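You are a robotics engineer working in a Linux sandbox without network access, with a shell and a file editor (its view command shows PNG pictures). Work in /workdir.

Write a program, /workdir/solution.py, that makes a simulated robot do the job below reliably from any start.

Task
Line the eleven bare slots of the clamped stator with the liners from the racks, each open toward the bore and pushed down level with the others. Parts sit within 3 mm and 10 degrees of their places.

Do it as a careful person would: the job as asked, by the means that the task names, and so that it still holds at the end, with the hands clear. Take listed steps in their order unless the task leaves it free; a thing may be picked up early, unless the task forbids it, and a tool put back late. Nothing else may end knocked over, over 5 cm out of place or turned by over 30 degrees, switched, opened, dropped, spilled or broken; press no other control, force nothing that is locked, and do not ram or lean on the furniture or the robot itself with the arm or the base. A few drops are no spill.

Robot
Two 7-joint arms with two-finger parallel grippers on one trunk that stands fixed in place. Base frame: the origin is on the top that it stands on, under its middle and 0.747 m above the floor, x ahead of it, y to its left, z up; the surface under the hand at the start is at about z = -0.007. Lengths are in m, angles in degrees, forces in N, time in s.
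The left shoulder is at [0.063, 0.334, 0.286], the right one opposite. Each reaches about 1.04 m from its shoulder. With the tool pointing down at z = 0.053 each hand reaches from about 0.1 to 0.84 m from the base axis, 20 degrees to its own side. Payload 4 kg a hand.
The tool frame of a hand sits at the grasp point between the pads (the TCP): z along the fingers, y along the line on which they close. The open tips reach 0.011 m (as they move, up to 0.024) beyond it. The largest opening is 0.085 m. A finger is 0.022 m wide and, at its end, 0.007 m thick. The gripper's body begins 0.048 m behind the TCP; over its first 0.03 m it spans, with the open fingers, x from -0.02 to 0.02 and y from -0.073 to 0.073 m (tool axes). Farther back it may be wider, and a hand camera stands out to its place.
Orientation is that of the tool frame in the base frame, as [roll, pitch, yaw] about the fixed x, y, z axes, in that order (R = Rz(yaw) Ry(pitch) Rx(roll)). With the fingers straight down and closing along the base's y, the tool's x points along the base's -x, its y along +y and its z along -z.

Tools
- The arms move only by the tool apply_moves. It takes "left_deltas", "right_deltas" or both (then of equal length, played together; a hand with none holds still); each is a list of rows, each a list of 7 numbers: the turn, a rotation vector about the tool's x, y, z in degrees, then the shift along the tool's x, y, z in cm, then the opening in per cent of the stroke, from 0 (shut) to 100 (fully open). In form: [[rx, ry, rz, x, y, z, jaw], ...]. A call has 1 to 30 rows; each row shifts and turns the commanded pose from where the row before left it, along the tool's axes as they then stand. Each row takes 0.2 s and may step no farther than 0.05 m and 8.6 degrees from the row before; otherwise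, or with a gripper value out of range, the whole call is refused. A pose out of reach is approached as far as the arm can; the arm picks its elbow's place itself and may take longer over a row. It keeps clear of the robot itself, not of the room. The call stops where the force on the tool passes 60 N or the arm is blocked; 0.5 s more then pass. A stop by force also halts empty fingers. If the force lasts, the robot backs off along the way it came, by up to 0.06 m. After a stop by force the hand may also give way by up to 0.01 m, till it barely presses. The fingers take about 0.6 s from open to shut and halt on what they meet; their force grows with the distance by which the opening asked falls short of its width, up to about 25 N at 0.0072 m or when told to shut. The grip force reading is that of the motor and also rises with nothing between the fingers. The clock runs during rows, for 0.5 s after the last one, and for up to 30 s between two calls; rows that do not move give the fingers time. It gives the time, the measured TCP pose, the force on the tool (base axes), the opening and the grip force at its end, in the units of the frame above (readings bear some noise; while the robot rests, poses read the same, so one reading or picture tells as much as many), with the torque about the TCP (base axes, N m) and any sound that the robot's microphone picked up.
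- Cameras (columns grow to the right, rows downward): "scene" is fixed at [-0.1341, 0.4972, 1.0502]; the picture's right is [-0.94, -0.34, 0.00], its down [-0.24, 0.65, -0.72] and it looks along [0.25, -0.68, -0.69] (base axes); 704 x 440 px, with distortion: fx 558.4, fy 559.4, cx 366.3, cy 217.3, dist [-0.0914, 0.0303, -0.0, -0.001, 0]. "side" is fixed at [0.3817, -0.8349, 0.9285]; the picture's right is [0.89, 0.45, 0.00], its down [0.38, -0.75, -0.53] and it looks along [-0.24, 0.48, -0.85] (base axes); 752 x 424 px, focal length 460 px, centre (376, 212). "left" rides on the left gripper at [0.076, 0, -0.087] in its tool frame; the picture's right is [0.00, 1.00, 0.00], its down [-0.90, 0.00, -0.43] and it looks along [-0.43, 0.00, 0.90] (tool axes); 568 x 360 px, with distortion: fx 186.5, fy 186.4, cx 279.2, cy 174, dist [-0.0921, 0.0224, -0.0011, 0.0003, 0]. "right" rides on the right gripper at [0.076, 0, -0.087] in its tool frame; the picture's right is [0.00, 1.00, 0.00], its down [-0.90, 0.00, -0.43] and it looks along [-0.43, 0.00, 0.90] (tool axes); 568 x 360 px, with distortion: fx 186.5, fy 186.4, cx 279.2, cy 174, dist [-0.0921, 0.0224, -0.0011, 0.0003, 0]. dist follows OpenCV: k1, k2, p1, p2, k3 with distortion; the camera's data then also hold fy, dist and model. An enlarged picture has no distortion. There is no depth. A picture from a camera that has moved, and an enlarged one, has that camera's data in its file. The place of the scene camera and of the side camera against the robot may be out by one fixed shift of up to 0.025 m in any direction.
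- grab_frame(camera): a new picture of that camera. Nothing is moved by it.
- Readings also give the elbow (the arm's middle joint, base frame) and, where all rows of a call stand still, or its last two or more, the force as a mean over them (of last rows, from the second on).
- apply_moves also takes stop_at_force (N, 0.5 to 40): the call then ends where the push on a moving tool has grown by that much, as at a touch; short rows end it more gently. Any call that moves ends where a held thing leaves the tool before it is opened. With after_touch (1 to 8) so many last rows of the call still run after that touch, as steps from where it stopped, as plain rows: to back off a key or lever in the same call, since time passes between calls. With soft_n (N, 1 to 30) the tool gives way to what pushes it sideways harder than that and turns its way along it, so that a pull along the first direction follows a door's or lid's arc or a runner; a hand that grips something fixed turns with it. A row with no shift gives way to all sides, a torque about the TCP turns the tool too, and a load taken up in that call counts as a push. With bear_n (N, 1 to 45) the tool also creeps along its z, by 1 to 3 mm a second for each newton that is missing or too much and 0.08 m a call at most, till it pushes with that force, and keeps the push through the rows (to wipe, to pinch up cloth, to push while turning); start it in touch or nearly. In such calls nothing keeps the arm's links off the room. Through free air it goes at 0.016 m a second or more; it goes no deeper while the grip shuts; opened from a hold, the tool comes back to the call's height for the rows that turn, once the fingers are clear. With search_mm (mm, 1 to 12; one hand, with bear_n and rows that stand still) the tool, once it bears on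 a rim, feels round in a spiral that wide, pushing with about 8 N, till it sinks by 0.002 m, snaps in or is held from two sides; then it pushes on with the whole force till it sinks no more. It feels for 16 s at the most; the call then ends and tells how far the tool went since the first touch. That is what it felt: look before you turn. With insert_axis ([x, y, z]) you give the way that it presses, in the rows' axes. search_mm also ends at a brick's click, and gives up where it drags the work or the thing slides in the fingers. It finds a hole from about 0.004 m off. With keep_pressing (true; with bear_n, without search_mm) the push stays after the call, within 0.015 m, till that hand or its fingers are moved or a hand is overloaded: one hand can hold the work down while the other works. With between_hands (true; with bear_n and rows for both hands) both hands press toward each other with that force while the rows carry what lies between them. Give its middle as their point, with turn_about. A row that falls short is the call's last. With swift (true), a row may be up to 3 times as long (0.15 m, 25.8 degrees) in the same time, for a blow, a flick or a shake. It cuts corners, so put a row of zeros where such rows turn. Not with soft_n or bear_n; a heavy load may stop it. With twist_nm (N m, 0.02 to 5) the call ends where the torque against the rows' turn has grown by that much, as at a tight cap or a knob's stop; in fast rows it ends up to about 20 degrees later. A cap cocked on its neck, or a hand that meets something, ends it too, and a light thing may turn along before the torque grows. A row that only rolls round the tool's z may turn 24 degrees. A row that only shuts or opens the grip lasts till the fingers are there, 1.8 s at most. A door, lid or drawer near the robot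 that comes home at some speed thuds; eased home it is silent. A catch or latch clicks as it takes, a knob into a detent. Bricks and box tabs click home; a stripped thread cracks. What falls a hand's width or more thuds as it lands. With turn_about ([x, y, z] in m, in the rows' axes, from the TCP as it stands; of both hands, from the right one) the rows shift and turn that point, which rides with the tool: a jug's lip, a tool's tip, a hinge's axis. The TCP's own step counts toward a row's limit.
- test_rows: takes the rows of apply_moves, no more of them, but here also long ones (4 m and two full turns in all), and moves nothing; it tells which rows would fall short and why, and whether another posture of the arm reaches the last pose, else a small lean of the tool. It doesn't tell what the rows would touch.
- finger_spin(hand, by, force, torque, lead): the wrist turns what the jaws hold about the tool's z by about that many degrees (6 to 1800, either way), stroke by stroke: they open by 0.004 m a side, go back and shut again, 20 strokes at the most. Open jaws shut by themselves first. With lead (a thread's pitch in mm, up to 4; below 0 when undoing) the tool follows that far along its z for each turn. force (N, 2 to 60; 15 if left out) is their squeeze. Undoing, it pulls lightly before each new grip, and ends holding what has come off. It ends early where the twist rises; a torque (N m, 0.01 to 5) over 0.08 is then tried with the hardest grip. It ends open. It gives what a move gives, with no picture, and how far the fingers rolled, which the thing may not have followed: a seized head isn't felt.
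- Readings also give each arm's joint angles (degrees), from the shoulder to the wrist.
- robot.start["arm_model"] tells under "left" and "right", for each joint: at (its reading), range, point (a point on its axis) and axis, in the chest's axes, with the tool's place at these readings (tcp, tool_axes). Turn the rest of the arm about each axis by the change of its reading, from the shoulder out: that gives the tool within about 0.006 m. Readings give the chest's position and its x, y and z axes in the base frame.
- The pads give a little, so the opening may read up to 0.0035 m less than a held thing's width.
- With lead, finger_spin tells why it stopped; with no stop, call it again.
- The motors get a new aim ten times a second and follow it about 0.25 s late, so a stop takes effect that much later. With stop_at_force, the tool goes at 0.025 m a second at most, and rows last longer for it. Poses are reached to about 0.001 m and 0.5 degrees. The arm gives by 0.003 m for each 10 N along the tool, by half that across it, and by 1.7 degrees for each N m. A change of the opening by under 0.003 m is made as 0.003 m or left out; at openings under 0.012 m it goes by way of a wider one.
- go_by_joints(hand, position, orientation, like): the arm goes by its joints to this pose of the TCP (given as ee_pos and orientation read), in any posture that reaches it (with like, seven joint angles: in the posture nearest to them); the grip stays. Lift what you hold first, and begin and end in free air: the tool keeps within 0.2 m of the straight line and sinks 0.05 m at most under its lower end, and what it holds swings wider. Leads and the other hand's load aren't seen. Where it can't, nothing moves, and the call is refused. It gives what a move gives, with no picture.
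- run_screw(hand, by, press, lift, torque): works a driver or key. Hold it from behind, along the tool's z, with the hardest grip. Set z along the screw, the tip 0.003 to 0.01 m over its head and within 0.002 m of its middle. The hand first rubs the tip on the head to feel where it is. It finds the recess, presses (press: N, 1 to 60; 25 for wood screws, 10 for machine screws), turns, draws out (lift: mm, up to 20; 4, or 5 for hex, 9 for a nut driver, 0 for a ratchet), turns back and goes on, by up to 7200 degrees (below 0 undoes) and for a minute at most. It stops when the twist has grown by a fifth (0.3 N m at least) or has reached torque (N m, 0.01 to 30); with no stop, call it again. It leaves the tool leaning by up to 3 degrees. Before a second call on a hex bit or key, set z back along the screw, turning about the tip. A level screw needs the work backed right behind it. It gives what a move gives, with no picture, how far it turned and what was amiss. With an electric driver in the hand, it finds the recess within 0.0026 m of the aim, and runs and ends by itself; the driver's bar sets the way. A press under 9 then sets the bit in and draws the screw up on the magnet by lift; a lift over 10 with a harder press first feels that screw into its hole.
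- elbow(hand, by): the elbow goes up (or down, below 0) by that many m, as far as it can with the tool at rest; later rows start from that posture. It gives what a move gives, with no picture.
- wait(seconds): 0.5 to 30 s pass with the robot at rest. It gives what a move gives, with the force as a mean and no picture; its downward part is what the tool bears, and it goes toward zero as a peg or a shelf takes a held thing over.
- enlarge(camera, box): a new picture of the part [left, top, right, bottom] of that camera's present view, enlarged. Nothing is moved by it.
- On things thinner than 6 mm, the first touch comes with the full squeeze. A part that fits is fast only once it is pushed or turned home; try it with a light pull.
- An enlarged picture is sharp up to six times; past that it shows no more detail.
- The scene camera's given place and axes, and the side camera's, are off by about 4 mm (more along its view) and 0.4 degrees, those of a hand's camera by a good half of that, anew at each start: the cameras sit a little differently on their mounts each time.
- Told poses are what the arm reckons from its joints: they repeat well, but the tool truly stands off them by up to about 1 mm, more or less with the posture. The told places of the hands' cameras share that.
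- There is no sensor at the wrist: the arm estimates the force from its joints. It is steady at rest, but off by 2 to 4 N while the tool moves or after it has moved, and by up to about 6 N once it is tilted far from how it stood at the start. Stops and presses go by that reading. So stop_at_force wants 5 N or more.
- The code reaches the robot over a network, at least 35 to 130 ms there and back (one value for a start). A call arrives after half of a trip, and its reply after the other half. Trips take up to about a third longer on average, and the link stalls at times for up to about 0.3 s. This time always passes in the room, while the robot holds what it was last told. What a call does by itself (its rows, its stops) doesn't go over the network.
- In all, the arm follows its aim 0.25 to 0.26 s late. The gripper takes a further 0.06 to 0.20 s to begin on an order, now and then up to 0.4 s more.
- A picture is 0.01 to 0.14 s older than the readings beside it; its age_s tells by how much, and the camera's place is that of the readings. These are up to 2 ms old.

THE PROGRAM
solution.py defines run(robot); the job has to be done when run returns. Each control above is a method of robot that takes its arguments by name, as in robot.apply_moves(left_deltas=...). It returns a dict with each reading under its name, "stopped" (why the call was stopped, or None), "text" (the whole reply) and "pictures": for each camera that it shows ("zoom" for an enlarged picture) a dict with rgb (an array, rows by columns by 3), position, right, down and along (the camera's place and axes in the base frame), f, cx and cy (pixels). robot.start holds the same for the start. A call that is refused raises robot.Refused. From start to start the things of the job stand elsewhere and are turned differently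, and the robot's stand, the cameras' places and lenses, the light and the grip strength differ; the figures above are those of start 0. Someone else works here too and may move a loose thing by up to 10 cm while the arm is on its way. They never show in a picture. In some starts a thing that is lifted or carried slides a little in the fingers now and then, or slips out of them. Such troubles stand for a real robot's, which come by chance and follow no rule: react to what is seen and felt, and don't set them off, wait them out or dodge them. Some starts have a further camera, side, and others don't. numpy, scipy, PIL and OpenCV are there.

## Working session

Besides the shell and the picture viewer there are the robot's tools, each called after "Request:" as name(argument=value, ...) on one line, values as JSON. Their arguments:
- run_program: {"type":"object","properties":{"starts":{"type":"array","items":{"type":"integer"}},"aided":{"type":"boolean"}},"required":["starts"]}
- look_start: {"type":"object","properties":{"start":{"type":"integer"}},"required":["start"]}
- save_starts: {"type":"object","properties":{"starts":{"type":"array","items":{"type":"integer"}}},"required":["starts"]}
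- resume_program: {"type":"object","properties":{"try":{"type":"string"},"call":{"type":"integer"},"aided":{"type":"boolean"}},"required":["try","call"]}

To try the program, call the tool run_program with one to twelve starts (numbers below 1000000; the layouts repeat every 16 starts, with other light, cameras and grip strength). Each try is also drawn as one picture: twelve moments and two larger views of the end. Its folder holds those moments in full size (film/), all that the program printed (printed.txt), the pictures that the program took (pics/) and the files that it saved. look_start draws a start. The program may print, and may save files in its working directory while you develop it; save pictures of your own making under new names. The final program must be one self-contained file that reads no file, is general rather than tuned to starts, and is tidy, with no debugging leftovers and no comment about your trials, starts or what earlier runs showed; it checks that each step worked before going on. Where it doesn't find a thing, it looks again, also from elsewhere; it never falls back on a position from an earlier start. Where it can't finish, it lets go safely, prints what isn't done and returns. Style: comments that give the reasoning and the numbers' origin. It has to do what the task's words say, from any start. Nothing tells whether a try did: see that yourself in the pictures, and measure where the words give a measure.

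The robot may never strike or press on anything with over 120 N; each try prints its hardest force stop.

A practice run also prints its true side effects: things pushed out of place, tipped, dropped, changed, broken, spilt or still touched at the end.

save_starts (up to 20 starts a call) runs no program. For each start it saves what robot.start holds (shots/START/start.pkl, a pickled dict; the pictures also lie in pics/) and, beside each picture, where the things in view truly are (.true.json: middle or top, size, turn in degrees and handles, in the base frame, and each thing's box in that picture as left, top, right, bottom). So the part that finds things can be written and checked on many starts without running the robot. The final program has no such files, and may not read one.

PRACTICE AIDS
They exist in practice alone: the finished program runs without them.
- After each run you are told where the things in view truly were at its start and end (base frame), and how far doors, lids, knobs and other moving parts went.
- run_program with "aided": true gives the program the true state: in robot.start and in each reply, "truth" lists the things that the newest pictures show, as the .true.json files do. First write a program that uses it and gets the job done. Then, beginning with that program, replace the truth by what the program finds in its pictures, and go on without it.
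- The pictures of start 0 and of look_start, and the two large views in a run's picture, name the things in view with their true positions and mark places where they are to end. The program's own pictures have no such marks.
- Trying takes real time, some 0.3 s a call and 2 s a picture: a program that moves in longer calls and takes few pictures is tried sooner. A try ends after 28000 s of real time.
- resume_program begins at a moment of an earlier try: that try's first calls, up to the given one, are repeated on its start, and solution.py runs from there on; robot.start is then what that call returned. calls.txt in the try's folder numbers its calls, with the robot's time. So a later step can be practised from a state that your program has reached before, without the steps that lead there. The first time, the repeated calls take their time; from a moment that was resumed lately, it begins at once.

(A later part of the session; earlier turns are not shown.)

```bash
cd /workdir && cat src/e_job.py
```

```text
# ---------------------------------------------------------------- the workplace

def nearest(obstacles, points):
    return np.min([distance(points) for distance in obstacles], 0)


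class Workplace:
    """What has been seen on the bench, and the arms' ways through it."""

    def __init__(self, robot):
        self.arms = [Arm(robot, hand) for hand in ("left", "right")]
        # The poses of the stator's top face and of the bench under it have x toward slot 0.
        self.stator = self.bench = self.leaflet = self.white = None
        self.bare = None   # the slots still to line, counted from the middle of the bare ones
        self.racks, self.liners = [], []
        self.missed = []   # the places where a liner could not be picked

    def other(self, arm):
        return self.arms[arm is self.arms[0]]

    def fixtures(self, arm=None):
        """What this arm keeps clear of wherever it works."""
        found = TRUNK + [rod_distance(other.chain.foot, other.chain.shoulder + 0.1 * Z, LINK_RADIUS + 0.01)
                         for other in self.arms if other is not arm]
        if self.bench is not None:
            # The stator is bolted square to a bench in a corner, 0.43 and 0.73 m from the walls.
            found += [box_distance(self.bench @ shift(middle), 1) for middle in (-Z, 1.41 * X, -1.7 * Y)]
        if self.leaflet is None:
            return found + [lambda points: points[..., 2] - 0.28]   # above it, wherever it is
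        return found + [leaflet_distance(self.leaflet)]

    def parts(self):
        """What the fingers may come near on purpose: liners, racks, and the stator with plate and clamps."""
        found = [rod_distance(*apply(liner, [9 * MM * Z, LINER_LENGTH * Z]), 9 * MM) for liner in self.liners]
        found += [box_distance(rack, (RACK_WIDTH / 2, length / 2, RACK_HEIGHT)) for rack, length in self.racks]
        if self.bench is not None:
            found += [ring_distance(self.bench, BORE_RADIUS, RING_RADIUS, STACK_HEIGHT + SEAT_PROUD / 2),
                      box_distance(self.bench, (0.095, 0.11, 0.012))]
            found += [box_distance(self.bench @ shift(y * Y), (0.009, 0.017, 0.1)) for y in (-0.089, 0.089)]
        return found

    def travel(self, arm, posture):
        other = self.other(arm)
        obstacles = self.fixtures(arm) + self.parts() + other.chain.body(other.joints)
        route = arm.chain.route(arm.joints, posture, obstacles, arm.tip_balls())
        if route is None:
            raise Blocked(f"no free way for the {arm.hand} arm")
        for q in route:
            arm.take_posture(q)

    def make_way(self, arm, postures):
        """Parks the other arm away from these postures and from the ways between them."""
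        idle = self.other(arm)
        stops = [arm.joints, *postures]
        swept = [rod for a, b in zip(stops, stops[1:]) for q in np.linspace(a, b, 5)
                 for rod in arm.chain.body(q)]
        rests = idle.chain.rests
        options = np.vstack([idle.joints, rests[idle.chain.gaps(rests, self.fixtures(idle)).min(1) > CLEARANCE]])
        room = idle.chain.gaps(options, swept, idle.tip_balls(), root=False).min(1)
        # Up to 70 mm, each mm of room is worth 5 degrees of joint travel.
        cost = np.linalg.norm(options - idle.joints, axis=1) - 5 * np.minimum(room / MM, 70)
        for choice in np.argsort(cost):
            if choice == 0:
                return
            with contextlib.suppress(Blocked):
                return self.travel(idle, options[choice])

    def go_to_any(self, poses, arms=None, depth=0):
        """Takes an arm to the easiest of the poses that has that depth free below it; gives that arm."""
        options = []
        for arm, pose in itertools.product(arms or self.arms, poses):
            way = [raised(pose, -down) for down in np.linspace(0, depth, 3 if depth else 1)]
            for q, cost in zip(*arm.chain.stances(way, self.fixtures(arm) + self.parts(), arm.tip_balls())):
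                options.append((cost + 0.5 * np.linalg.norm(q - arm.joints), arm, q))
        for _, arm, q in sorted(options, key=lambda option: option[0])[:12]:
            with contextlib.suppress(Blocked):
                self.make_way(arm, [q])
                self.travel(arm, q)
                return arm
        raise Blocked("no arm gets to where it is needed")

    def watch(self, point, height):
        """Brings a hand camera that high over the point, and gives its arm."""
        # The view that is free of the fingers has its middle 7 degrees off the tool's axis.
        return self.go_to_any([downward(point + height * (Z + 0.12 * heading(yaw)), yaw)
                               @ shift(-self.arms[0].camera[:3, 3]) for yaw in range(0, 360, 30)])

    def vantages(self, point, height):
        """Yields an arm with its camera over the point, then to either side as far as it gets there."""
        arm = self.watch(point, height)
        middle = arm.aim
        yield arm
        for side in (-1, 1):
            with contextlib.suppress(Blocked):
                yield self.go_to_any([middle @ shift(side * 0.36 * height * Y)], [arm])

    def sight_stator(self):
        """Roughly where the stator is. The walls are not known yet, so the hands stay by the trunk."""
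        for arm in self.arms:
            arm.lift(max(0, 0.42 - arm.aim[2, 3]), 40 * MM)
        sightings, calibrated = [], set()
        for x, y, z in ((0.25, 0.2, 0.45), (0.22, 0.08, 0.52), (0.2, 0.2, 0.55)):
            for arm, side in zip(self.arms, (1, -1)):
                self.go_to_any([downward((x, side * y, z), 0)], [arm])
                if arm.calibrate():
                    calibrated.add(arm)
                middle, half = np.array([0.27, side * 0.22, STACK_HEIGHT]), z - 0.05
                sightings.append(spot_stator(arm.look(disc(middle, half)), middle, half, 2 * MM))
            score, stator = max(sightings, key=lambda sighting: sighting[0])
            # A clean beat scores about 0.6, other patterns under 0.2.
            if score > 0.3 and len(calibrated) == len(self.arms):
                break
        return stator[:3, 3]

    def find_stator(self):
        middle = self.sight_stator()
        for arm in self.vantages(middle, 0.36):
            view = arm.look(disc(middle, RING_RADIUS + 8 * MM))
            stator, share = locate_stator(view, middle)
            if share > 0.5:
                break
        else:
            raise Setback("the stator is not to be seen")
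        lined = np.minimum(lined_scores(view, stator), 0.3)
        self.stator = stator @ turn(ndimage.uniform_filter1d(lined, BARE_SLOTS, mode="wrap").argmin() * SLOT_STEP * Z)
        self.bench = raised(self.stator, -STACK_HEIGHT)
        # The stator's grey face shows the light's colour cast.
        face = np.nanmedian(view.sample(disc(stator[:3, 3], 72 * MM)), 0)
        self.white = face / face.mean()

    def find_leaflet(self):
        middle = apply(self.bench, 0.18 * X)
        for arm in self.vantages(middle, 0.53):
            leaflet, share = locate_leaflet(arm.look(disc(middle, 0.4)), self.bench)
            if share > 0.5:
                self.leaflet = leaflet
                return
        raise Setback("the leaflet, which the hands must keep clear of, is not to be seen")

    def find_bare_slots(self):
        """A slot counts as lined if a rim shows at the seated height, open toward the bore."""
        middle = self.stator[:3, 3]
        for arm in self.vantages(middle, 0.22):
            view = arm.look(disc(middle, RING_RADIUS + 3 * MM))
            stator, share = locate_stator(view, middle)
            scores = lined_scores(view, stator)
            if share > 0.5 and np.abs(scores - 0.3).min() > 0.05:
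                self.bare = [slot for slot in range(-SLOTS // 2, SLOTS // 2) if scores[slot] < 0.3]
                return
        raise Setback("the pictures do not tell which slots are bare")

    def find_rack(self, side):
        middle = apply(self.bench, side * 0.28 * Y)
        for arm in self.vantages(middle, 0.5):
            score, rack, length = spot_rack(arm.look(disc(middle, 0.3)), self.bench, side, self.white)
            if score > 0.45:
                self.racks.append((rack, length))
                return rack
        raise Setback("a rack is not to be seen")

    def find_liners(self):
        self.racks, self.liners = [], []
        yaws = np.r_[span(12, 3), 180 + span(12, 3)]
        for side in (-1, 1):
            tops = self.find_rack(side) @ downward(RACKED_HEIGHT * Z, 0)
            arm = self.watch(tops[:3, 3], 0.28)
            # A picture of half a rack is just fine enough to show the rims.
            for half in (tops @ shift(-0.055 * Y), tops @ shift(0.055 * Y)):
                for liner in spot_rims(arm.look(disc(half[:3, 3], 0.06)), half, (0.04, 0.075), yaws):
                    place = liner[:3, 3]
                    known = any(flat_distance(place, other[:3, 3]) < 15 * MM for other in self.liners)
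                    # One that was missed twice does not stand as it seems to: it counts as fallen.
                    if not known and sum(flat_distance(place, miss) < 10 * MM for miss in self.missed) < 2:
                        self.liners.append(liner)

    def find_stray(self, lost_at):
        """The pose of the middle of a liner that is in no rack; the search begins where it was lost."""
        obstacles = self.fixtures() + self.parts()
        areas = apply(self.bench, [(x, y, 0) for x in (-0.13, 0.09) for y in span(0.44, 0.22)])
        for place in [lost_at, *sorted(areas, key=lambda area: flat_distance(area, lost_at))]:
            # A wide look finds it, and a close one confirms it.
            for height, half, least in ((0.33, 0.15, 0.33), (0.27, 0.05, 0.45)):
                place = np.r_[place[:2], self.bench[2, 3]]
                try:
                    views = [arm.look(np.vstack([disc(place, half), place + 0.1 * Z]))
                             for arm in self.vantages(place, height)]
                except Blocked:
                    break
                for view in views:
                    view.blank(apply(self.leaflet, LEAFLET_FACE))   # its white margin looks like a liner
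                score, stray = spot_stray(views, place, half, self.white, lambda points: nearest(obstacles, points))
                if score < least or len(views) < 2:
                    break
                place = stray[:3, 3]
            else:
                return stray
        raise Setback("a missing liner is not to be seen")
```

```bash
cd /workdir && cat src/f_line.py
```

```text
# ---------------------------------------------------------------- the job

PICK_OPENING = 18 * MM   # 4 mm to spare beside the liner, and 6 mm to its neighbours in the rack
CARRY = LINER_LENGTH + 28 * MM   # lifted by this, a liner clears the others and the clamps' bolts
HOVER = 0.14   # lifted by this from the bench, a hand and what it holds clear all parts


def grasp(pitch, depth):
    """The tool in the liner's frame, with the pads that deep over it and leaning by pitch."""
    return shift((2 * MM, 0, depth / 2)) @ turn(-pitch * Y) @ shift((depth / 2 - TIP_REACH) * Z)


# Each with its cost (as in Chain.stances): upright and deep holds best and shows the most.
GRASPS = [(grasp(pitch, depth * MM), 3 * abs(pitch) + 3 * (26 - depth))
          for pitch in (0, -10, 10, -20, 20) for depth in (26, 17)]

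# One camera judges worst how far out a liner's end is (mm) and how it is twisted (degrees),
# so these are varied where it catches; its drawn-in end takes up the rest.
NUDGES = [(0, 0), (-0.8, 0), (0.8, 0), (0, -4), (0, 4), (-1.7, 0), (1.7, 0)]


def leaflet_order(slot):
    """The middle slot, then its four neighbours, then the rest; each side in one go."""
    step = (abs(slot) > 0) + (abs(slot) > 2)
    return step, (slot < 0) == (step == 1), abs(slot)


def stray_grasps(stray):
    """Yields openings, each with tool poses that take this fallen liner, the handiest first."""
    axis = stray[:3, 2]
    lying = abs(axis[2]) < 0.9
    # The fingers close level, so an upright liner leaves a choice of two ways across it.
    yaws = [bearing(axis)] if lying else [bearing(stray[:, 0]), bearing(stray[:, 1])]
    points = apply(stray, span(24 * MM, 12 * MM)[:, None] * Z)
    # Taken at 45 degrees, a lying liner can be stood up with the hand at 45 degrees too.
    for lean, yaw in itertools.product((45, 30, 60, 15, 0) if lying else (0, 20, 40), yaws):
        width = np.abs(heading(yaw + 90) @ stray[:3, :2]) @ (LINER_DEPTH, LINER_WIDTH)
        # The liner comes to lie 6 to 8 mm above the pads' lowest corner.
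        yield width + 8 * MM, [
            downward(point, yaw + flip) @ turn(tilt * Y) @ shift((np.sign(tilt) * PAD_HALF / 2, 0, 6 * MM - TIP_REACH))
            for point in points for flip in (0, 180) for tilt in {lean, -lean}]
    if abs(axis[2]) < 0.2:
        # With no room beside it, it can still be moved by its ends.
        yield STROKE, [downward(stray[:3, 3] + (tip_reach(LINER_LENGTH) - 4 * MM) * Z, yaws[0] + side)
                       for side in (-90, 90)]


class Job(Workplace):
    """Takes the liners from the racks to the slots."""

    lost_at = None   # where a liner last left the fingers other than in its slot

    def stance(self, arm, tool, lowest):
        """The best posture over this tool pose from which the hand can go down to it: (cost, q)."""
        q, cost = arm.chain.stances([raised(tool, height) for height in (CARRY, lowest)],
                                    self.fixtures(arm), finger_balls(PICK_OPENING))
        return (cost.min(), q[cost.argmin()]) if len(q) else (np.inf, None)

    def plan(self):
        """For each bare slot a liner, with an arm and a lean of the hand that suit both."""
        ways = [(arm, hold, cost) for arm in self.arms for hold, cost in GRASPS]
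        slots = sorted(self.bare, key=leaflet_order)
        seats = [seat(self.stator, slot) for slot in slots]
        picks = [[self.stance(arm, liner @ hold, 0) for arm, hold, _ in ways] for liner in self.liners]
        places = [[self.stance(arm, home @ hold, 0.02) for arm, hold, _ in ways] for home in seats]
        cost = np.empty((len(slots), len(picks), len(ways)))
        for i, j, k in np.ndindex(cost.shape):
            # Squared, the way's length pairs each rack with the slots on its own side.
            cost[i, j, k] = (places[i][k][0] + picks[j][k][0] + ways[k][2]
                             + 500 * flat_distance(seats[i][:3, 3], self.liners[j][:3, 3]) ** 2)
        steps = []
        for i, j in zip(*linear_sum_assignment(np.minimum(cost.min(2), 1e6))):
            k = cost[i, j].argmin()
            if np.isfinite(cost[i, j, k]):
                steps.append((*ways[k][:2], self.liners[j], picks[j][k][1], slots[i], places[i][k][1]))
        return steps

    def pick(self, arm, liner, hold):
        """Lifts the upright liner under the hand; False if it is not there or can't be had."""
        arm.opening = PICK_OPENING
        if not arm.move(raised(liner @ hold, 0.05)):
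            return False
        liner, share = locate_standing(arm.look(apply(liner, [(-0.025, -0.05, 0), (0.025, 0.05, 0)])), liner)
        if not (share > 0.42 and arm.move(raised(liner @ hold, 0.034))
                and arm.lift(-0.034, 4 * MM, stop_at_force=8)):
            return False
        arm.grip(0)
        if abs(arm.width - LINER_WIDTH) > 2.5 * MM:
            arm.grip(arm.width + 8 * MM)
            return False
        arm.held = np.linalg.inv(arm.pose) @ liner
        arm.held[1, 3] = 0   # the fingers centre it
        return arm.lift(CARRY, 12 * MM)

    def sight(self, arm, slot, taken):
        """Finds the held liner and its seat in one picture, so that the camera's errors cancel."""
        for step in MM * np.array([3, -6, 3]):
            liner = arm.pose @ taken
            view = arm.look(apply(liner, MM * np.array([(-12, 0, -4), (22, -40, 90), (22, 40, 90)])))
            liner, liner_share = locate_held(view, liner)
            stator, stator_share = locate_slot(view, self.stator, self.bare, slot, arm.pose, liner)
            if min(liner_share, stator_share) > 0.45:
                arm.held = np.linalg.inv(arm.pose) @ liner
                return seat(stator, slot)
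            arm.move(arm.aim @ shift(step * Y))
        raise Setback("a held liner or its slot is not to be seen")

    def insert(self, arm, slot):
        """Puts the held liner half way into the slot, lets go, and gives the pose of its seat."""
        entry, taken = LINER_LENGTH - SEAT_PROUD, arm.held
        home = self.sight(arm, slot, taken)
        for outward, twist in NUDGES:
            arm.move(raised(home, entry + 7 * MM) @ np.linalg.inv(arm.held))
            home = self.sight(arm, slot, taken)
            aim = home @ shift(PINCH + outward * MM * X) @ turn(twist * Z) @ shift(-PINCH)
            arm.settle(raised(aim, entry + 3 * MM) @ np.linalg.inv(arm.held), apply(arm.held, LINER_LENGTH * Z))
            # Slowly through the mouth, then on till the fingertips are 7 mm over the other liners.
            if (arm.lift(-9 * MM, 1.5 * MM, stop_at_force=6)
                    and arm.lift(home[2, 3] + TIP_REACH + 7 * MM - arm.aim[2, 3], 4 * MM, stop_at_force=12)):
                arm.held = None
                arm.grip(PICK_OPENING)
                return home
            arm.lift(home[2, 3] + entry + 7 * MM - (arm.pose @ arm.held)[2, 3], 8 * MM)
        raise Setback("a liner does not go into its slot")

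    def push_home(self, arm, home):
        """Presses the liner down with the shut fingers, and checks by touch that it is level."""
        arm.lift(0.034)
        arm.grip(0)
        # A leaning fingertip touches with one corner, which is brought over the liner.
        lean = turn_between(home, arm.aim)[1]
        corner = -np.clip(lean / 8, -1, 1) * X
        level = home @ shift(3 * MM * corner) @ turn(lean * Y) @ shift(-PAD_HALF * corner - TIP_REACH * Z)
        arm.move(raised(level, arm.aim[2, 3] - level[2, 3]))
        arm.move(raised(level, 4 * MM), 5 * MM, stop_at_force=20)
        for force in (8, 25):
            # The arm gives 0.3 mm for each newton, so the aim lies that much deeper.
            arm.move(raised(level, -(4.6 + 0.3 * force) * MM), 1.2 * MM, stop_at_force=force)
            proud = (arm.pose - level)[2, 3]
            if proud < 2 * MM:
                break
        arm.move(raised(level, 0.08))
        if abs(proud) > 3 * MM:
            raise Setback("a liner does not feel level with the others")

    def take_up(self, stray):
        """Lifts a fallen liner, and gives the arm that holds it."""
        for opening, poses in stray_grasps(stray):
            for arm in self.arms:
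                if abs(arm.opening - opening) > MM:
                    arm.grip(opening)
            with contextlib.suppress(Blocked):
                # The last 9 mm may end on whatever the liner lies on.
                arm = self.go_to_any([raised(pose, HOVER) for pose in poses], depth=HOVER - 9 * MM)
                break
        else:
            raise Setback("the fingers cannot get round a fallen liner")
        if not (arm.lift(15 * MM - HOVER, 5 * MM, stop_at_force=10) and arm.lift(-15 * MM, 1.5 * MM, stop_at_force=6)):
            arm.lift(1.5 * MM)
        arm.grip(0)
        if arm.width < LINER_WIDTH / 2:
            raise Setback("the fingers missed a fallen liner")
        # Its two ends are alike: the one toward the hand becomes the upper one.
        if stray[:3, 2] @ arm.pose[:3, 2] < 0:
            stray = stray @ turn(180 * X)
        arm.held = np.linalg.inv(arm.pose) @ stray @ shift(-LINER_LENGTH / 2 * Z)
        arm.lift(HOVER, 12 * MM)
        return arm

    def put_down(self, arm):
        """Sets the held liner down by touch: upright on the free bench, else flat there, else where it is."""
        spots = apply(self.bench, level_grid(np.array([-0.06, 0, 0.08]), (0.2, 0.44), 0.04)).reshape(-1, 3)
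        room = np.minimum(nearest(self.fixtures(), spots), nearest(self.parts(), spots - 0.07 * Z))
        # Within 0.22 m of its own foot an arm hardly gets its hand down.
        spots = spots[(room > 0.06) & (flat_distance(spots, arm.chain.foot) > 0.22)] - 0.08 * Z
        spots = spots[np.argsort(flat_distance(spots, self.bench[:3, 3]))][:36:3]
        x, y, z = arm.held[:3, 2]
        upright = -np.degrees(np.arctan2(x, z))
        ends = apply(arm.held, [0 * Z, LINER_LENGTH * Z])
        extremes = [*ends, *[(side * PAD_HALF, 0, tip_reach(arm.width)) for side in (-1, 1)]]
        for lean in (upright, upright - np.copysign(90, upright)) if abs(y) < 0.7 else (0,):
            tool = turn(lean * Y) @ shift(-ends.mean(0))
            height = apply(tool, extremes)[:, 2].max() + HOVER
            with contextlib.suppress(Blocked):
                self.go_to_any([downward(spot + height * Z, yaw) @ tool for spot in spots for yaw in range(0, 360, 45)],
                               [arm], HOVER - 16 * MM)
                arm.lift(16 * MM - HOVER, 15 * MM)
                break
        arm.lift(self.bench[2, 3] - 8 * MM - apply(arm.aim, extremes)[:, 2].min(), 1.2 * MM, stop_at_force=5)
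        self.lost_at, arm.held = apply(arm.pose, ends.mean(0)), None
        arm.grip(min(arm.width + 16 * MM, STROKE))
        arm.lift(HOVER, 12 * MM)

    def retrieve(self):
        """Stands a fallen liner up on the free bench, from where it can be picked like the others."""
        for _ in range(4):
            stray = self.find_stray(self.stator[:3, 3] if self.lost_at is None else self.lost_at)
            top = np.r_[stray[:2, 3], self.bench[2, 3] + LINER_LENGTH]
            if (abs(stray[2, 2]) > 0.99 and abs(top[2] - stray[2, 3] - LINER_LENGTH / 2) < 6 * MM
                    and nearest(self.parts() + self.fixtures(), top) > 0.055):
                view = self.watch(top, 0.22).look(disc(top, 0.04))
                rims = spot_rims(view, downward(top, 0), 18 * MM, range(0, 360, 3))
                if rims:
                    return self.liners.append(rims[0])
            self.put_down(self.take_up(stray))
        raise Setback("a fallen liner does not stay upright")

    def line_slots(self):
        for arm, hold, liner, over_liner, slot, over_slot in self.plan():
            self.make_way(arm, [over_liner, over_slot])
            self.travel(arm, over_liner)
            self.liners = [other for other in self.liners if other is not liner]
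            if not self.pick(arm, liner, hold):
                self.missed.append(liner[:3, 3])
                raise Setback("a liner could not be picked where it was seen", liner[:3, 3])
            self.travel(arm, over_slot)
            self.push_home(arm, self.insert(arm, slot))
            self.bare.remove(slot)

    @contextlib.contextmanager
    def bearing_setbacks(self):
        """After a setback, tells of it and gets the hands empty and clear of the work."""
        try:
            yield
        except Setback as setback:
            print(f"Setback: {setback}.")
            if setback.place is not None:
                self.lost_at = setback.place
            for arm in self.arms:
                with contextlib.suppress(Setback):
                    arm.lift(max(0, 0.2 - arm.aim[2, 3]), 12 * MM)
                    if arm.held is not None:
                        self.put_down(arm)

    def work(self):
        """Looks at everything afresh, lines what can be lined, and looks at the result."""
        if self.stator is None:
            self.find_stator()
        self.find_leaflet()
        self.find_bare_slots()
        self.find_liners()
        # One that is out of reach now may be had once the racks are empty.
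        with self.bearing_setbacks():
            while len(self.liners) < len(self.bare):
                self.retrieve()
        self.line_slots()
        self.find_bare_slots()


def run(robot):
    job = Job(robot)
    fewest, idle_rounds = SLOTS, 0
    while job.bare != [] and idle_rounds < 4:
        with job.bearing_setbacks():
            job.work()
        left = SLOTS if job.bare is None else len(job.bare)
        fewest, idle_rounds = (left, 0) if left < fewest else (fewest, idle_rounds + 1)
    if job.bare is None:
        print("Not done: no slot was lined.")
        return
    with contextlib.suppress(Blocked):
        job.watch(job.stator[:3, 3], 0.45)   # hands well clear of the work
    print(f"Not done: {len(job.bare)} of the slots still bare." if job.bare else "All slots are lined.")
```

```bash
cd /workdir && cat src/b2_stator.py src/b3_bench.py src/b4_liner.py src/b5_stray.py
```

```text
# ---------------------------------------------------------------- the stator

def mirrored(half):
    """A liner's U, from the corners (mm) of one of its legs."""
    half = MM * np.array(half, float)
    return np.vstack([half * (1, -1, 1), half[::-1]])


# The middle line of a liner's 0.4 mm wall at its drawn-in end.
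RIM_CORNERS = mirrored([(-8.2, 2.26, 0), (5.55, 3.81, 0), (8.05, 2.45, 0)])
RIM = polyline(RIM_CORNERS, RIDGE, 0.8 * MM)


def ring_outline(bare):
    """The stator's top face, in its frame: z up, x toward slot 0."""
    def tooth(angle, radius, side):
        return radius * heading(angle) + side * heading(angle + 90)

    parts = [arc(RING_RADIUS, 0, 360, BORDER)]
    for slot in range(SLOTS):
        before, after = (slot - 0.5) * SLOT_STEP, (slot + 0.5) * SLOT_STEP
        lines = [[tooth(after, BORE_RADIUS, side) for side in (4 * MM, -4 * MM)]]
        if slot in bare:
            radii = (50 * MM, 66 * MM)
            lines += [[tooth(after, r, -TOOTH_WIDTH / 2) for r in radii],
                      [tooth(before, r, TOOTH_WIDTH / 2) for r in radii[::-1]]]
            parts.append(arc(SLOT_BACK, after - 4, before + 4, STEP))
        parts += [polyline(line, STEP, 2 * MM) for line in lines]
    return np.vstack(parts)


def seat(stator, slot):
    """The pose of a liner that is home in this slot."""
    angle = slot * SLOT_STEP
    return stator @ downward(SEAT_RADIUS * heading(angle) + SEAT_PROUD * Z, angle)


def spot_stator(view, centre, half, step):
    """The likeliest stator near centre, by the 24-fold beat of its teeth: (score, pose)."""
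    grid = level_grid(centre, half, step)
    grey = np.nan_to_num(view.sample(grid).mean(-1)).astype(float)
    around = level_grid(np.zeros(3), SLOT_BACK, step)
    radius = np.linalg.norm(around, axis=-1)
    band = (radius > BORE_RADIUS + 3 * MM) & (radius < SLOT_BACK - MM)
    band = band / band.sum()
    mean, square = (signal.fftconvolve(g, band, "same") for g in (grey, grey ** 2))
    beat = signal.fftconvolve(grey, band * np.exp(1j * SLOTS * np.arctan2(around[..., 1], around[..., 0])), "same")
    score = np.abs(beat) / np.sqrt(np.maximum(square - mean ** 2, 0) + 25)
    best = np.unravel_index(score.argmax(), score.shape)
    # The slots are the beat's dark half.
    return score[best], shift(grid[best]) @ turn(np.angle(-beat[best], deg=True) / SLOTS * Z)


def locate_stator(view, centre):
    """The stator's pose and the share of its outline that fits; its size tells the height."""
    outline = ring_outline([])
    guesses = np.array([spot_stator(view, centre + height * Z, 0.09, 0.7 * MM)[1]
                        for height in span(21 * MM, 3 * MM)])
    return fit(view, outline, best_match(view, outline, guesses), (10, 10, 10, 0.01, 0.01, 1), (1.5, 1, 0.7))


def lined_scores(view, stator):
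    """For each slot, how much of a liner's rim shows at the seated height."""
    return np.array([match(view, RIM, variations(
        seat(stator, slot), x=span(MM, 0.25 * MM), y=span(0.8 * MM, 0.2 * MM), rz=span(4, 2))).max()
        for slot in range(SLOTS)])


# ---------------------------------------------------------------- leaflet and racks

# The corners of the lower half of the leaflet's face, from the middle of its lower edge.
LEAFLET_FACE = apply(turn(LEAFLET_LEAN * Y), np.array(
    [(0, 1, 1), (0, 1, 0), (0, -1, 0), (0, -1, 1)]) * (0, LEAFLET_WIDTH / 2, LEAFLET_SLOPE / 2))


def locate_leaflet(view, bench):
    """The pose of the leaflet that stands behind the stator, and the share of it that shows."""
    outline = polyline(LEAFLET_FACE, STEP, 10 * MM)
    poses = variations(bench @ shift(0.18 * X), x=span(0.1, 5 * MM), y=span(0.25, 8 * MM), rz=span(24, 1.5))
    scores = match(view, outline, poses, reach=8 * MM * view.scale(bench[:3, 3]), full=0.6)
    return fit(view, outline, poses[scores.argmax()], (10, 10, 0.01, 0.01, 0.01, 3), (12, 3))[0], scores.max()


def woodiness(rgb, white):
    """1 for the racks' orange wood, 0 for grey, green and yellow."""
    red, green, blue = np.moveaxis(np.nan_to_num(rgb) / white + 5, -1, 0)
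    return np.clip((red / green - 1.1) / 0.1, 0, 1) * np.clip((green / blue - 1.1) / 0.1, 0, 1)


def spot_rack(view, bench, side, white):
    """The likeliest rack on that side (+1 left, -1 right) of the stator: (score, pose, length)."""
    step = 3 * MM
    local = level_grid(np.array([0, side * 0.28, RACK_HEIGHT / 2]), 0.34, step)
    wood = woodiness(view.sample(apply(bench, local)), white) * (np.linalg.norm(local, axis=-1) > 0.11)
    near = flat_distance(local, side * 0.28 * Y) < 0.2
    around = level_grid(np.zeros(3), 0.14, step)
    best = (-np.inf, None, None)
    for yaw, length in itertools.product(span(88, 4), RACK_LENGTHS):
        outside = box_distance(turn(yaw * Z), (RACK_WIDTH / 2, length / 2, 1))(around)
        inside, border = outside < 0, (outside > 0) & (outside < 0.03)
        # Wood all round it speaks for a tray or a board.
        score = near * signal.fftconvolve(wood, inside / inside.sum() - 2 * border / border.sum(), "same")
        if score.max() > best[0]:
            place = local[np.unravel_index(score.argmax(), score.shape)]
            best = (score.max(), bench @ shift(place * (1, 1, 0)) @ turn(yaw * Z), length)
    return best


# ---------------------------------------------------------------- liners and fingers

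def spot_rims(view, pose, half, yaws):
    """The poses of the upright liners whose rims show level with this pose, clearest first."""
    step = 0.25 * MM
    local = level_grid(np.zeros(3), half, step)
    uv = view.project(apply(pose, local))
    lines = np.array([[0, 0, 0, *heading(angle)] for angle in range(0, 180, 15)])
    ridges = [clarity(view, uv, normal, RIDGE, 2) for normal in trace(view, lines, pose)[1]]
    scores = np.zeros((len(yaws), *local.shape[:2]), np.float32)
    sides = [polyline(ends, RIDGE, 0.8 * MM) for ends in zip(RIM_CORNERS, RIM_CORNERS[1:])]
    for (score, yaw), side in itertools.product(zip(scores, yaws), sides):
        # All five sides count alike: the short ones tell which way the liner is open.
        share = ridges[round((bearing(side[0, 3:6]) + yaw) / 15) % len(ridges)] / len(side) / len(sides)
        for offset in np.rint(apply(turn(yaw * Z), side[:, :3])[:, :2] / step).astype(int):
            score += np.roll(share, -offset, (0, 1))
    found = []
    while scores.max() > 0.5:
        k, i, j = np.unravel_index(scores.argmax(), scores.shape)
        found.append(pose @ shift(local[i, j]) @ turn(yaws[k] * Z))
        scores[:, flat_distance(local, local[i, j]) < 22 * MM] = 0
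    return found


def pad_outline(opening):
    """The grey side of each wide open pad (34 x 5 mm, behind 1.5 mm of rubber) and its far edge."""
    lines = [((11, 1.5, 6), (11, 1.5, -26), STEP), ((11, 6.5, -26), (11, 6.5, -3), STEP),
             ((11, 0, 7.3), (11, 6.5, 7.3), BORDER), ((11, 1.5, -26.7), (11, 6.5, -26.7), BORDER),
             ((-11, 0, 6), (-11, 0, -26), BORDER)]
    return np.vstack([polyline(((MM * np.array([a, b]) + opening / 2 * Y) * (1, side, 1))[::side], look)
                      for a, b, look in lines for side in (-1, 1)])


def locate_tool(view, tool, opening):
    """Where the pads show the tool to be, and the share of their outline that fits."""
    outline = pad_outline(opening)
    poses = variations(tool, x=span(9 * MM, MM), y=span(8 * MM, 0.7 * MM), z=span(10 * MM, MM))
    guess = best_match(view, outline[::3], poses, reach=3, full=0.5)
    return fit(view, outline, guess, (3, 3, 3, 0.2, 0.2, 0.2), (1, 0.6, 0.4), tool)


def both_sides(a, b, look, spacing):
    """The line from a to b on either half of a liner, all in mm."""
    return np.vstack([polyline(MM * np.array([a, b]) * (1, side, 1), look, spacing * MM) for side in (-1, 1)])


# What the hand camera sees of a liner from behind. A rack hides its foot. The pads hide its
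# neck and shade its rim, all but the legs' tips, which show how it is twisted.
UPPER_BACK = polyline(mirrored([(7.85, 2.2, 0)]), BORDER, 0.3 * MM)
STANDING = np.vstack([UPPER_BACK, RIM[RIM[:, 0] < 5 * MM], both_sides((6, 4.6, 6), (6, 4.6, 46), BORDER, 2)])
HELD = np.vstack([UPPER_BACK,
                  both_sides((-8.2, 2.26, 0), (-5.7, 2.54, 0), RIDGE, 0.25),
                  both_sides((-5.7, 2.54, 0), (5.55, 3.81, 0), BORDER, 0.8),
                  both_sides((5.7, 3.95, 0), (8.2, 2.6, 0), BORDER, 0.4),
                  both_sides((6, 4.6, 28), (6, 4.6, 72), BORDER, 2),
                  polyline(mirrored([(5.6, 4.0, 76), (8.25, 2.55, 76)])[::-1], STEP, 0.4 * MM)])
PINCH = MM * np.array([5.8, 0, 12])   # the pads hold a liner by its widest line, and it turns about that


def locate_standing(view, liner):
    """The pose of the upright liner near the expected one, and the share of it that shows."""
    poses = variations(liner, x=span(8 * MM, 0.4 * MM), y=span(8 * MM, 0.3 * MM), rz=span(6, 3))
    scores = match(view, STANDING, poses, reach=2, full=0.3)
    return fit(view, STANDING, poses[scores.argmax()], (5, 5, 0.01, 1, 0.01, 5), (0.8, 0.4))[0], scores.max()


def locate_held(view, liner):
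    """The pose of the liner in the fingers, near the one it was taken in, and the share that fits."""
    outline, expected = HELD - np.r_[PINCH, 0, 0, 0, 0], liner @ shift(PINCH)
    # First how it has slid along the pads, then how it is twisted between them.
    guess = best_match(view, outline[::2], variations(
        expected, z=span(14 * MM, 0.4 * MM), ry=span(15, 0.25), rz=span(5, 5)), reach=2, full=0.3)
    guess = best_match(view, outline, variations(
        guess, y=span(0.8 * MM, 0.2 * MM), rx=span(0.9, 0.3), rz=span(10, 1) - turn_between(expected, guess)[2]))
    pose, share = fit(view, outline, guess, (0.6, 0.5, 0.6, 0.7, 1, 5), (0.6, 0.4), expected)
    return pose @ shift(-PINCH), share


def locate_slot(view, stator, bare, slot, tool, liner):
    """The stator's pose from those slots round this one that fingers and liner leave in view."""
    outline = ring_outline(np.mod(bare, SLOTS))
    uv = view.project(apply(stator, outline[:, :3]))
    end, flank, finger = view.project(np.vstack([
        apply(liner, MM * np.array([(10, 0, 76), (6, 6, 50)])), apply(tool, (PAD_HALF, 0, TIP_REACH))]))
    aside, width = np.abs(uv[:, 0] - end[0]), abs(flank[0] - end[0])
    hidden = ((uv[:, 1] > end[1]) & (aside < width)) | ((uv[:, 1] > finger[1]) & (aside < 5 * width))
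    near = unit(outline[:, :3]) @ heading(slot * SLOT_STEP) > 0.4
    outline = outline[near & ~hidden]
    # Under half the slots' 15 mm pitch, so that no slot is taken for its neighbour.
    offsets = span(6 * MM, 0.5 * MM)
    guess = best_match(view, outline, variations(stator, x=offsets, y=offsets), reach=2, full=0.5)
    return fit(view, outline, guess, (3, 3, 2, 0.15, 0.15, 0.5), (1.5, 1, 0.7), stator)


# ---------------------------------------------------------------- a fallen liner

def greyness(rgb, white):
    """1 for a liner's white, lit or in shade; 0 for green, wood and black."""
    red, green, blue = np.moveaxis(np.nan_to_num(rgb) / white + 1, -1, 0)
    tint = np.maximum(np.abs(red / green - 1.02), (1 - blue / green) / 2)
    return np.clip((0.17 - tint) / 0.1, 0, 1) * np.clip(green / 20 - 1, 0, 1)


def silhouette_match(view, poses, white):
    """How well the picture shows a grey bar with a liner's silhouette; these poses are of its middle."""
    section = MM * np.array([(x * a, y * b, 0) for x, y in ((9, 2.7), (5, 4.5)) for a in (-1, 1) for b in (-1, 1)])
    middle, axis = poses[:, None, :3, 3], poses[:, None, :3, 2]
    corners = section @ poses[:, :3, :3].transpose(0, 2, 1)
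    ray = unit(middle - view.pose[:3, 3])
    across = unit(np.cross(axis, ray))
    along = np.cross(ray, across)

    def outermost(direction):
        return np.take_along_axis(corners, (corners * direction).sum(-1, keepdims=True).argmax(1, keepdims=True), 1)

    def edge(points, outward):
        """Grey 3 mm within, another colour or darker 3 mm without, and the change midway."""
        inner, before, after, outer = view.sample(points + MM * np.reshape([-3, -1, 1, 3], (4, 1, 1, 1)) * outward)
        grey = greyness(inner, white)
        brighter = (inner - outer).mean(-1) / (inner.mean(-1) + 30)
        shown = np.maximum(grey - greyness(outer, white), grey * np.tanh(3 * brighter))
        midway = ((before - after) * (inner - outer)).sum(-1) / (((inner - outer) ** 2).sum(-1) + 30)
        return np.nan_to_num(shown.clip(0) * (0.4 + 0.6 * midway.clip(0, 1))).mean(1)

    stations = np.linspace(-0.45, 0.45, 7)[:, None] * LINER_LENGTH * axis
    sides = [edge(middle + stations + outermost(s * across), s * across) for s in (-1, 1)]
    ends = [edge(middle + s * LINER_LENGTH / 2 * axis + 0.7 * outermost(s * along)
                 + np.array([[-0.4], [0.4]]) * outermost(across), s * along) for s in (-1, 1)]
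    return np.sqrt(np.prod(sides, 0)) * (1 + np.sum(ends, 0)) / 3


def spot_stray(views, centre, half, white, gap):
    """The likeliest liner, lying any way, outside the known things: (score, pose of its middle).

    gap gives a point's distance from those things. Many guesses each climb toward a better
    match by random steps, which shrink as the guesses are thinned out.
    """
    def score(poses):
        each = np.mean([silhouette_match(view, poses, white) for view in views], 0)
        spine = poses[:, None, :3, 3] + MM * np.array([[-30], [0], [30]]) * poses[:, None, :3, 2]
        return each * (gap(spine).min(1) > 0)

    random = np.random.default_rng(0)
    points = np.vstack([level_grid(centre + height * Z, half, 3 * MM).reshape(-1, 3)
                        for height in np.arange(4 * MM, 0.1, 4 * MM)])
    grey = np.mean([greyness(view.sample(points), white) for view in views], 0)
    points = points[(grey > 0.6) & (gap(points) > 2 * MM)]
    if not len(points):
        return 0, None
    poses = np.tile(np.eye(4), (30000, 1, 1))
    # What has fallen is most likely low and level.
    weight = 1 / (points[:, 2] - centre[2] + 0.01) ** 2
    poses[:, :3, 3] = random.choice(points, len(poses), p=weight / weight.sum())
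    angles = random.uniform(0, 360, (len(poses), 3))
    angles[:, 1] = 90 + 8 * random.standard_cauchy(len(poses))
    poses[:, :3, :3] = Rotation.from_euler("ZYZ", angles, degrees=True).as_matrix()
    scores = np.concatenate([score(some) for some in np.split(poses, 10)])
    for count, step in zip(np.geomspace(300, 3, 36).astype(int), np.geomspace(4, 0.15, 36)):
        best = np.argsort(-scores)[:count]
        steps = step * random.normal(size=(count, 1500 // count, 6)) * (MM, MM, 2 * MM, 2, 2, 10)
        steps[:, 0] = 0
        trials = poses[best, None] @ motions(steps.reshape(-1, 6)).reshape(count, -1, 4, 4)
        results = score(trials.reshape(-1, 4, 4)).reshape(count, -1)
        poses, scores = trials[np.arange(count), results.argmax(1)], results.max(1)
    return scores.max(), poses[scores.argmax()]
```

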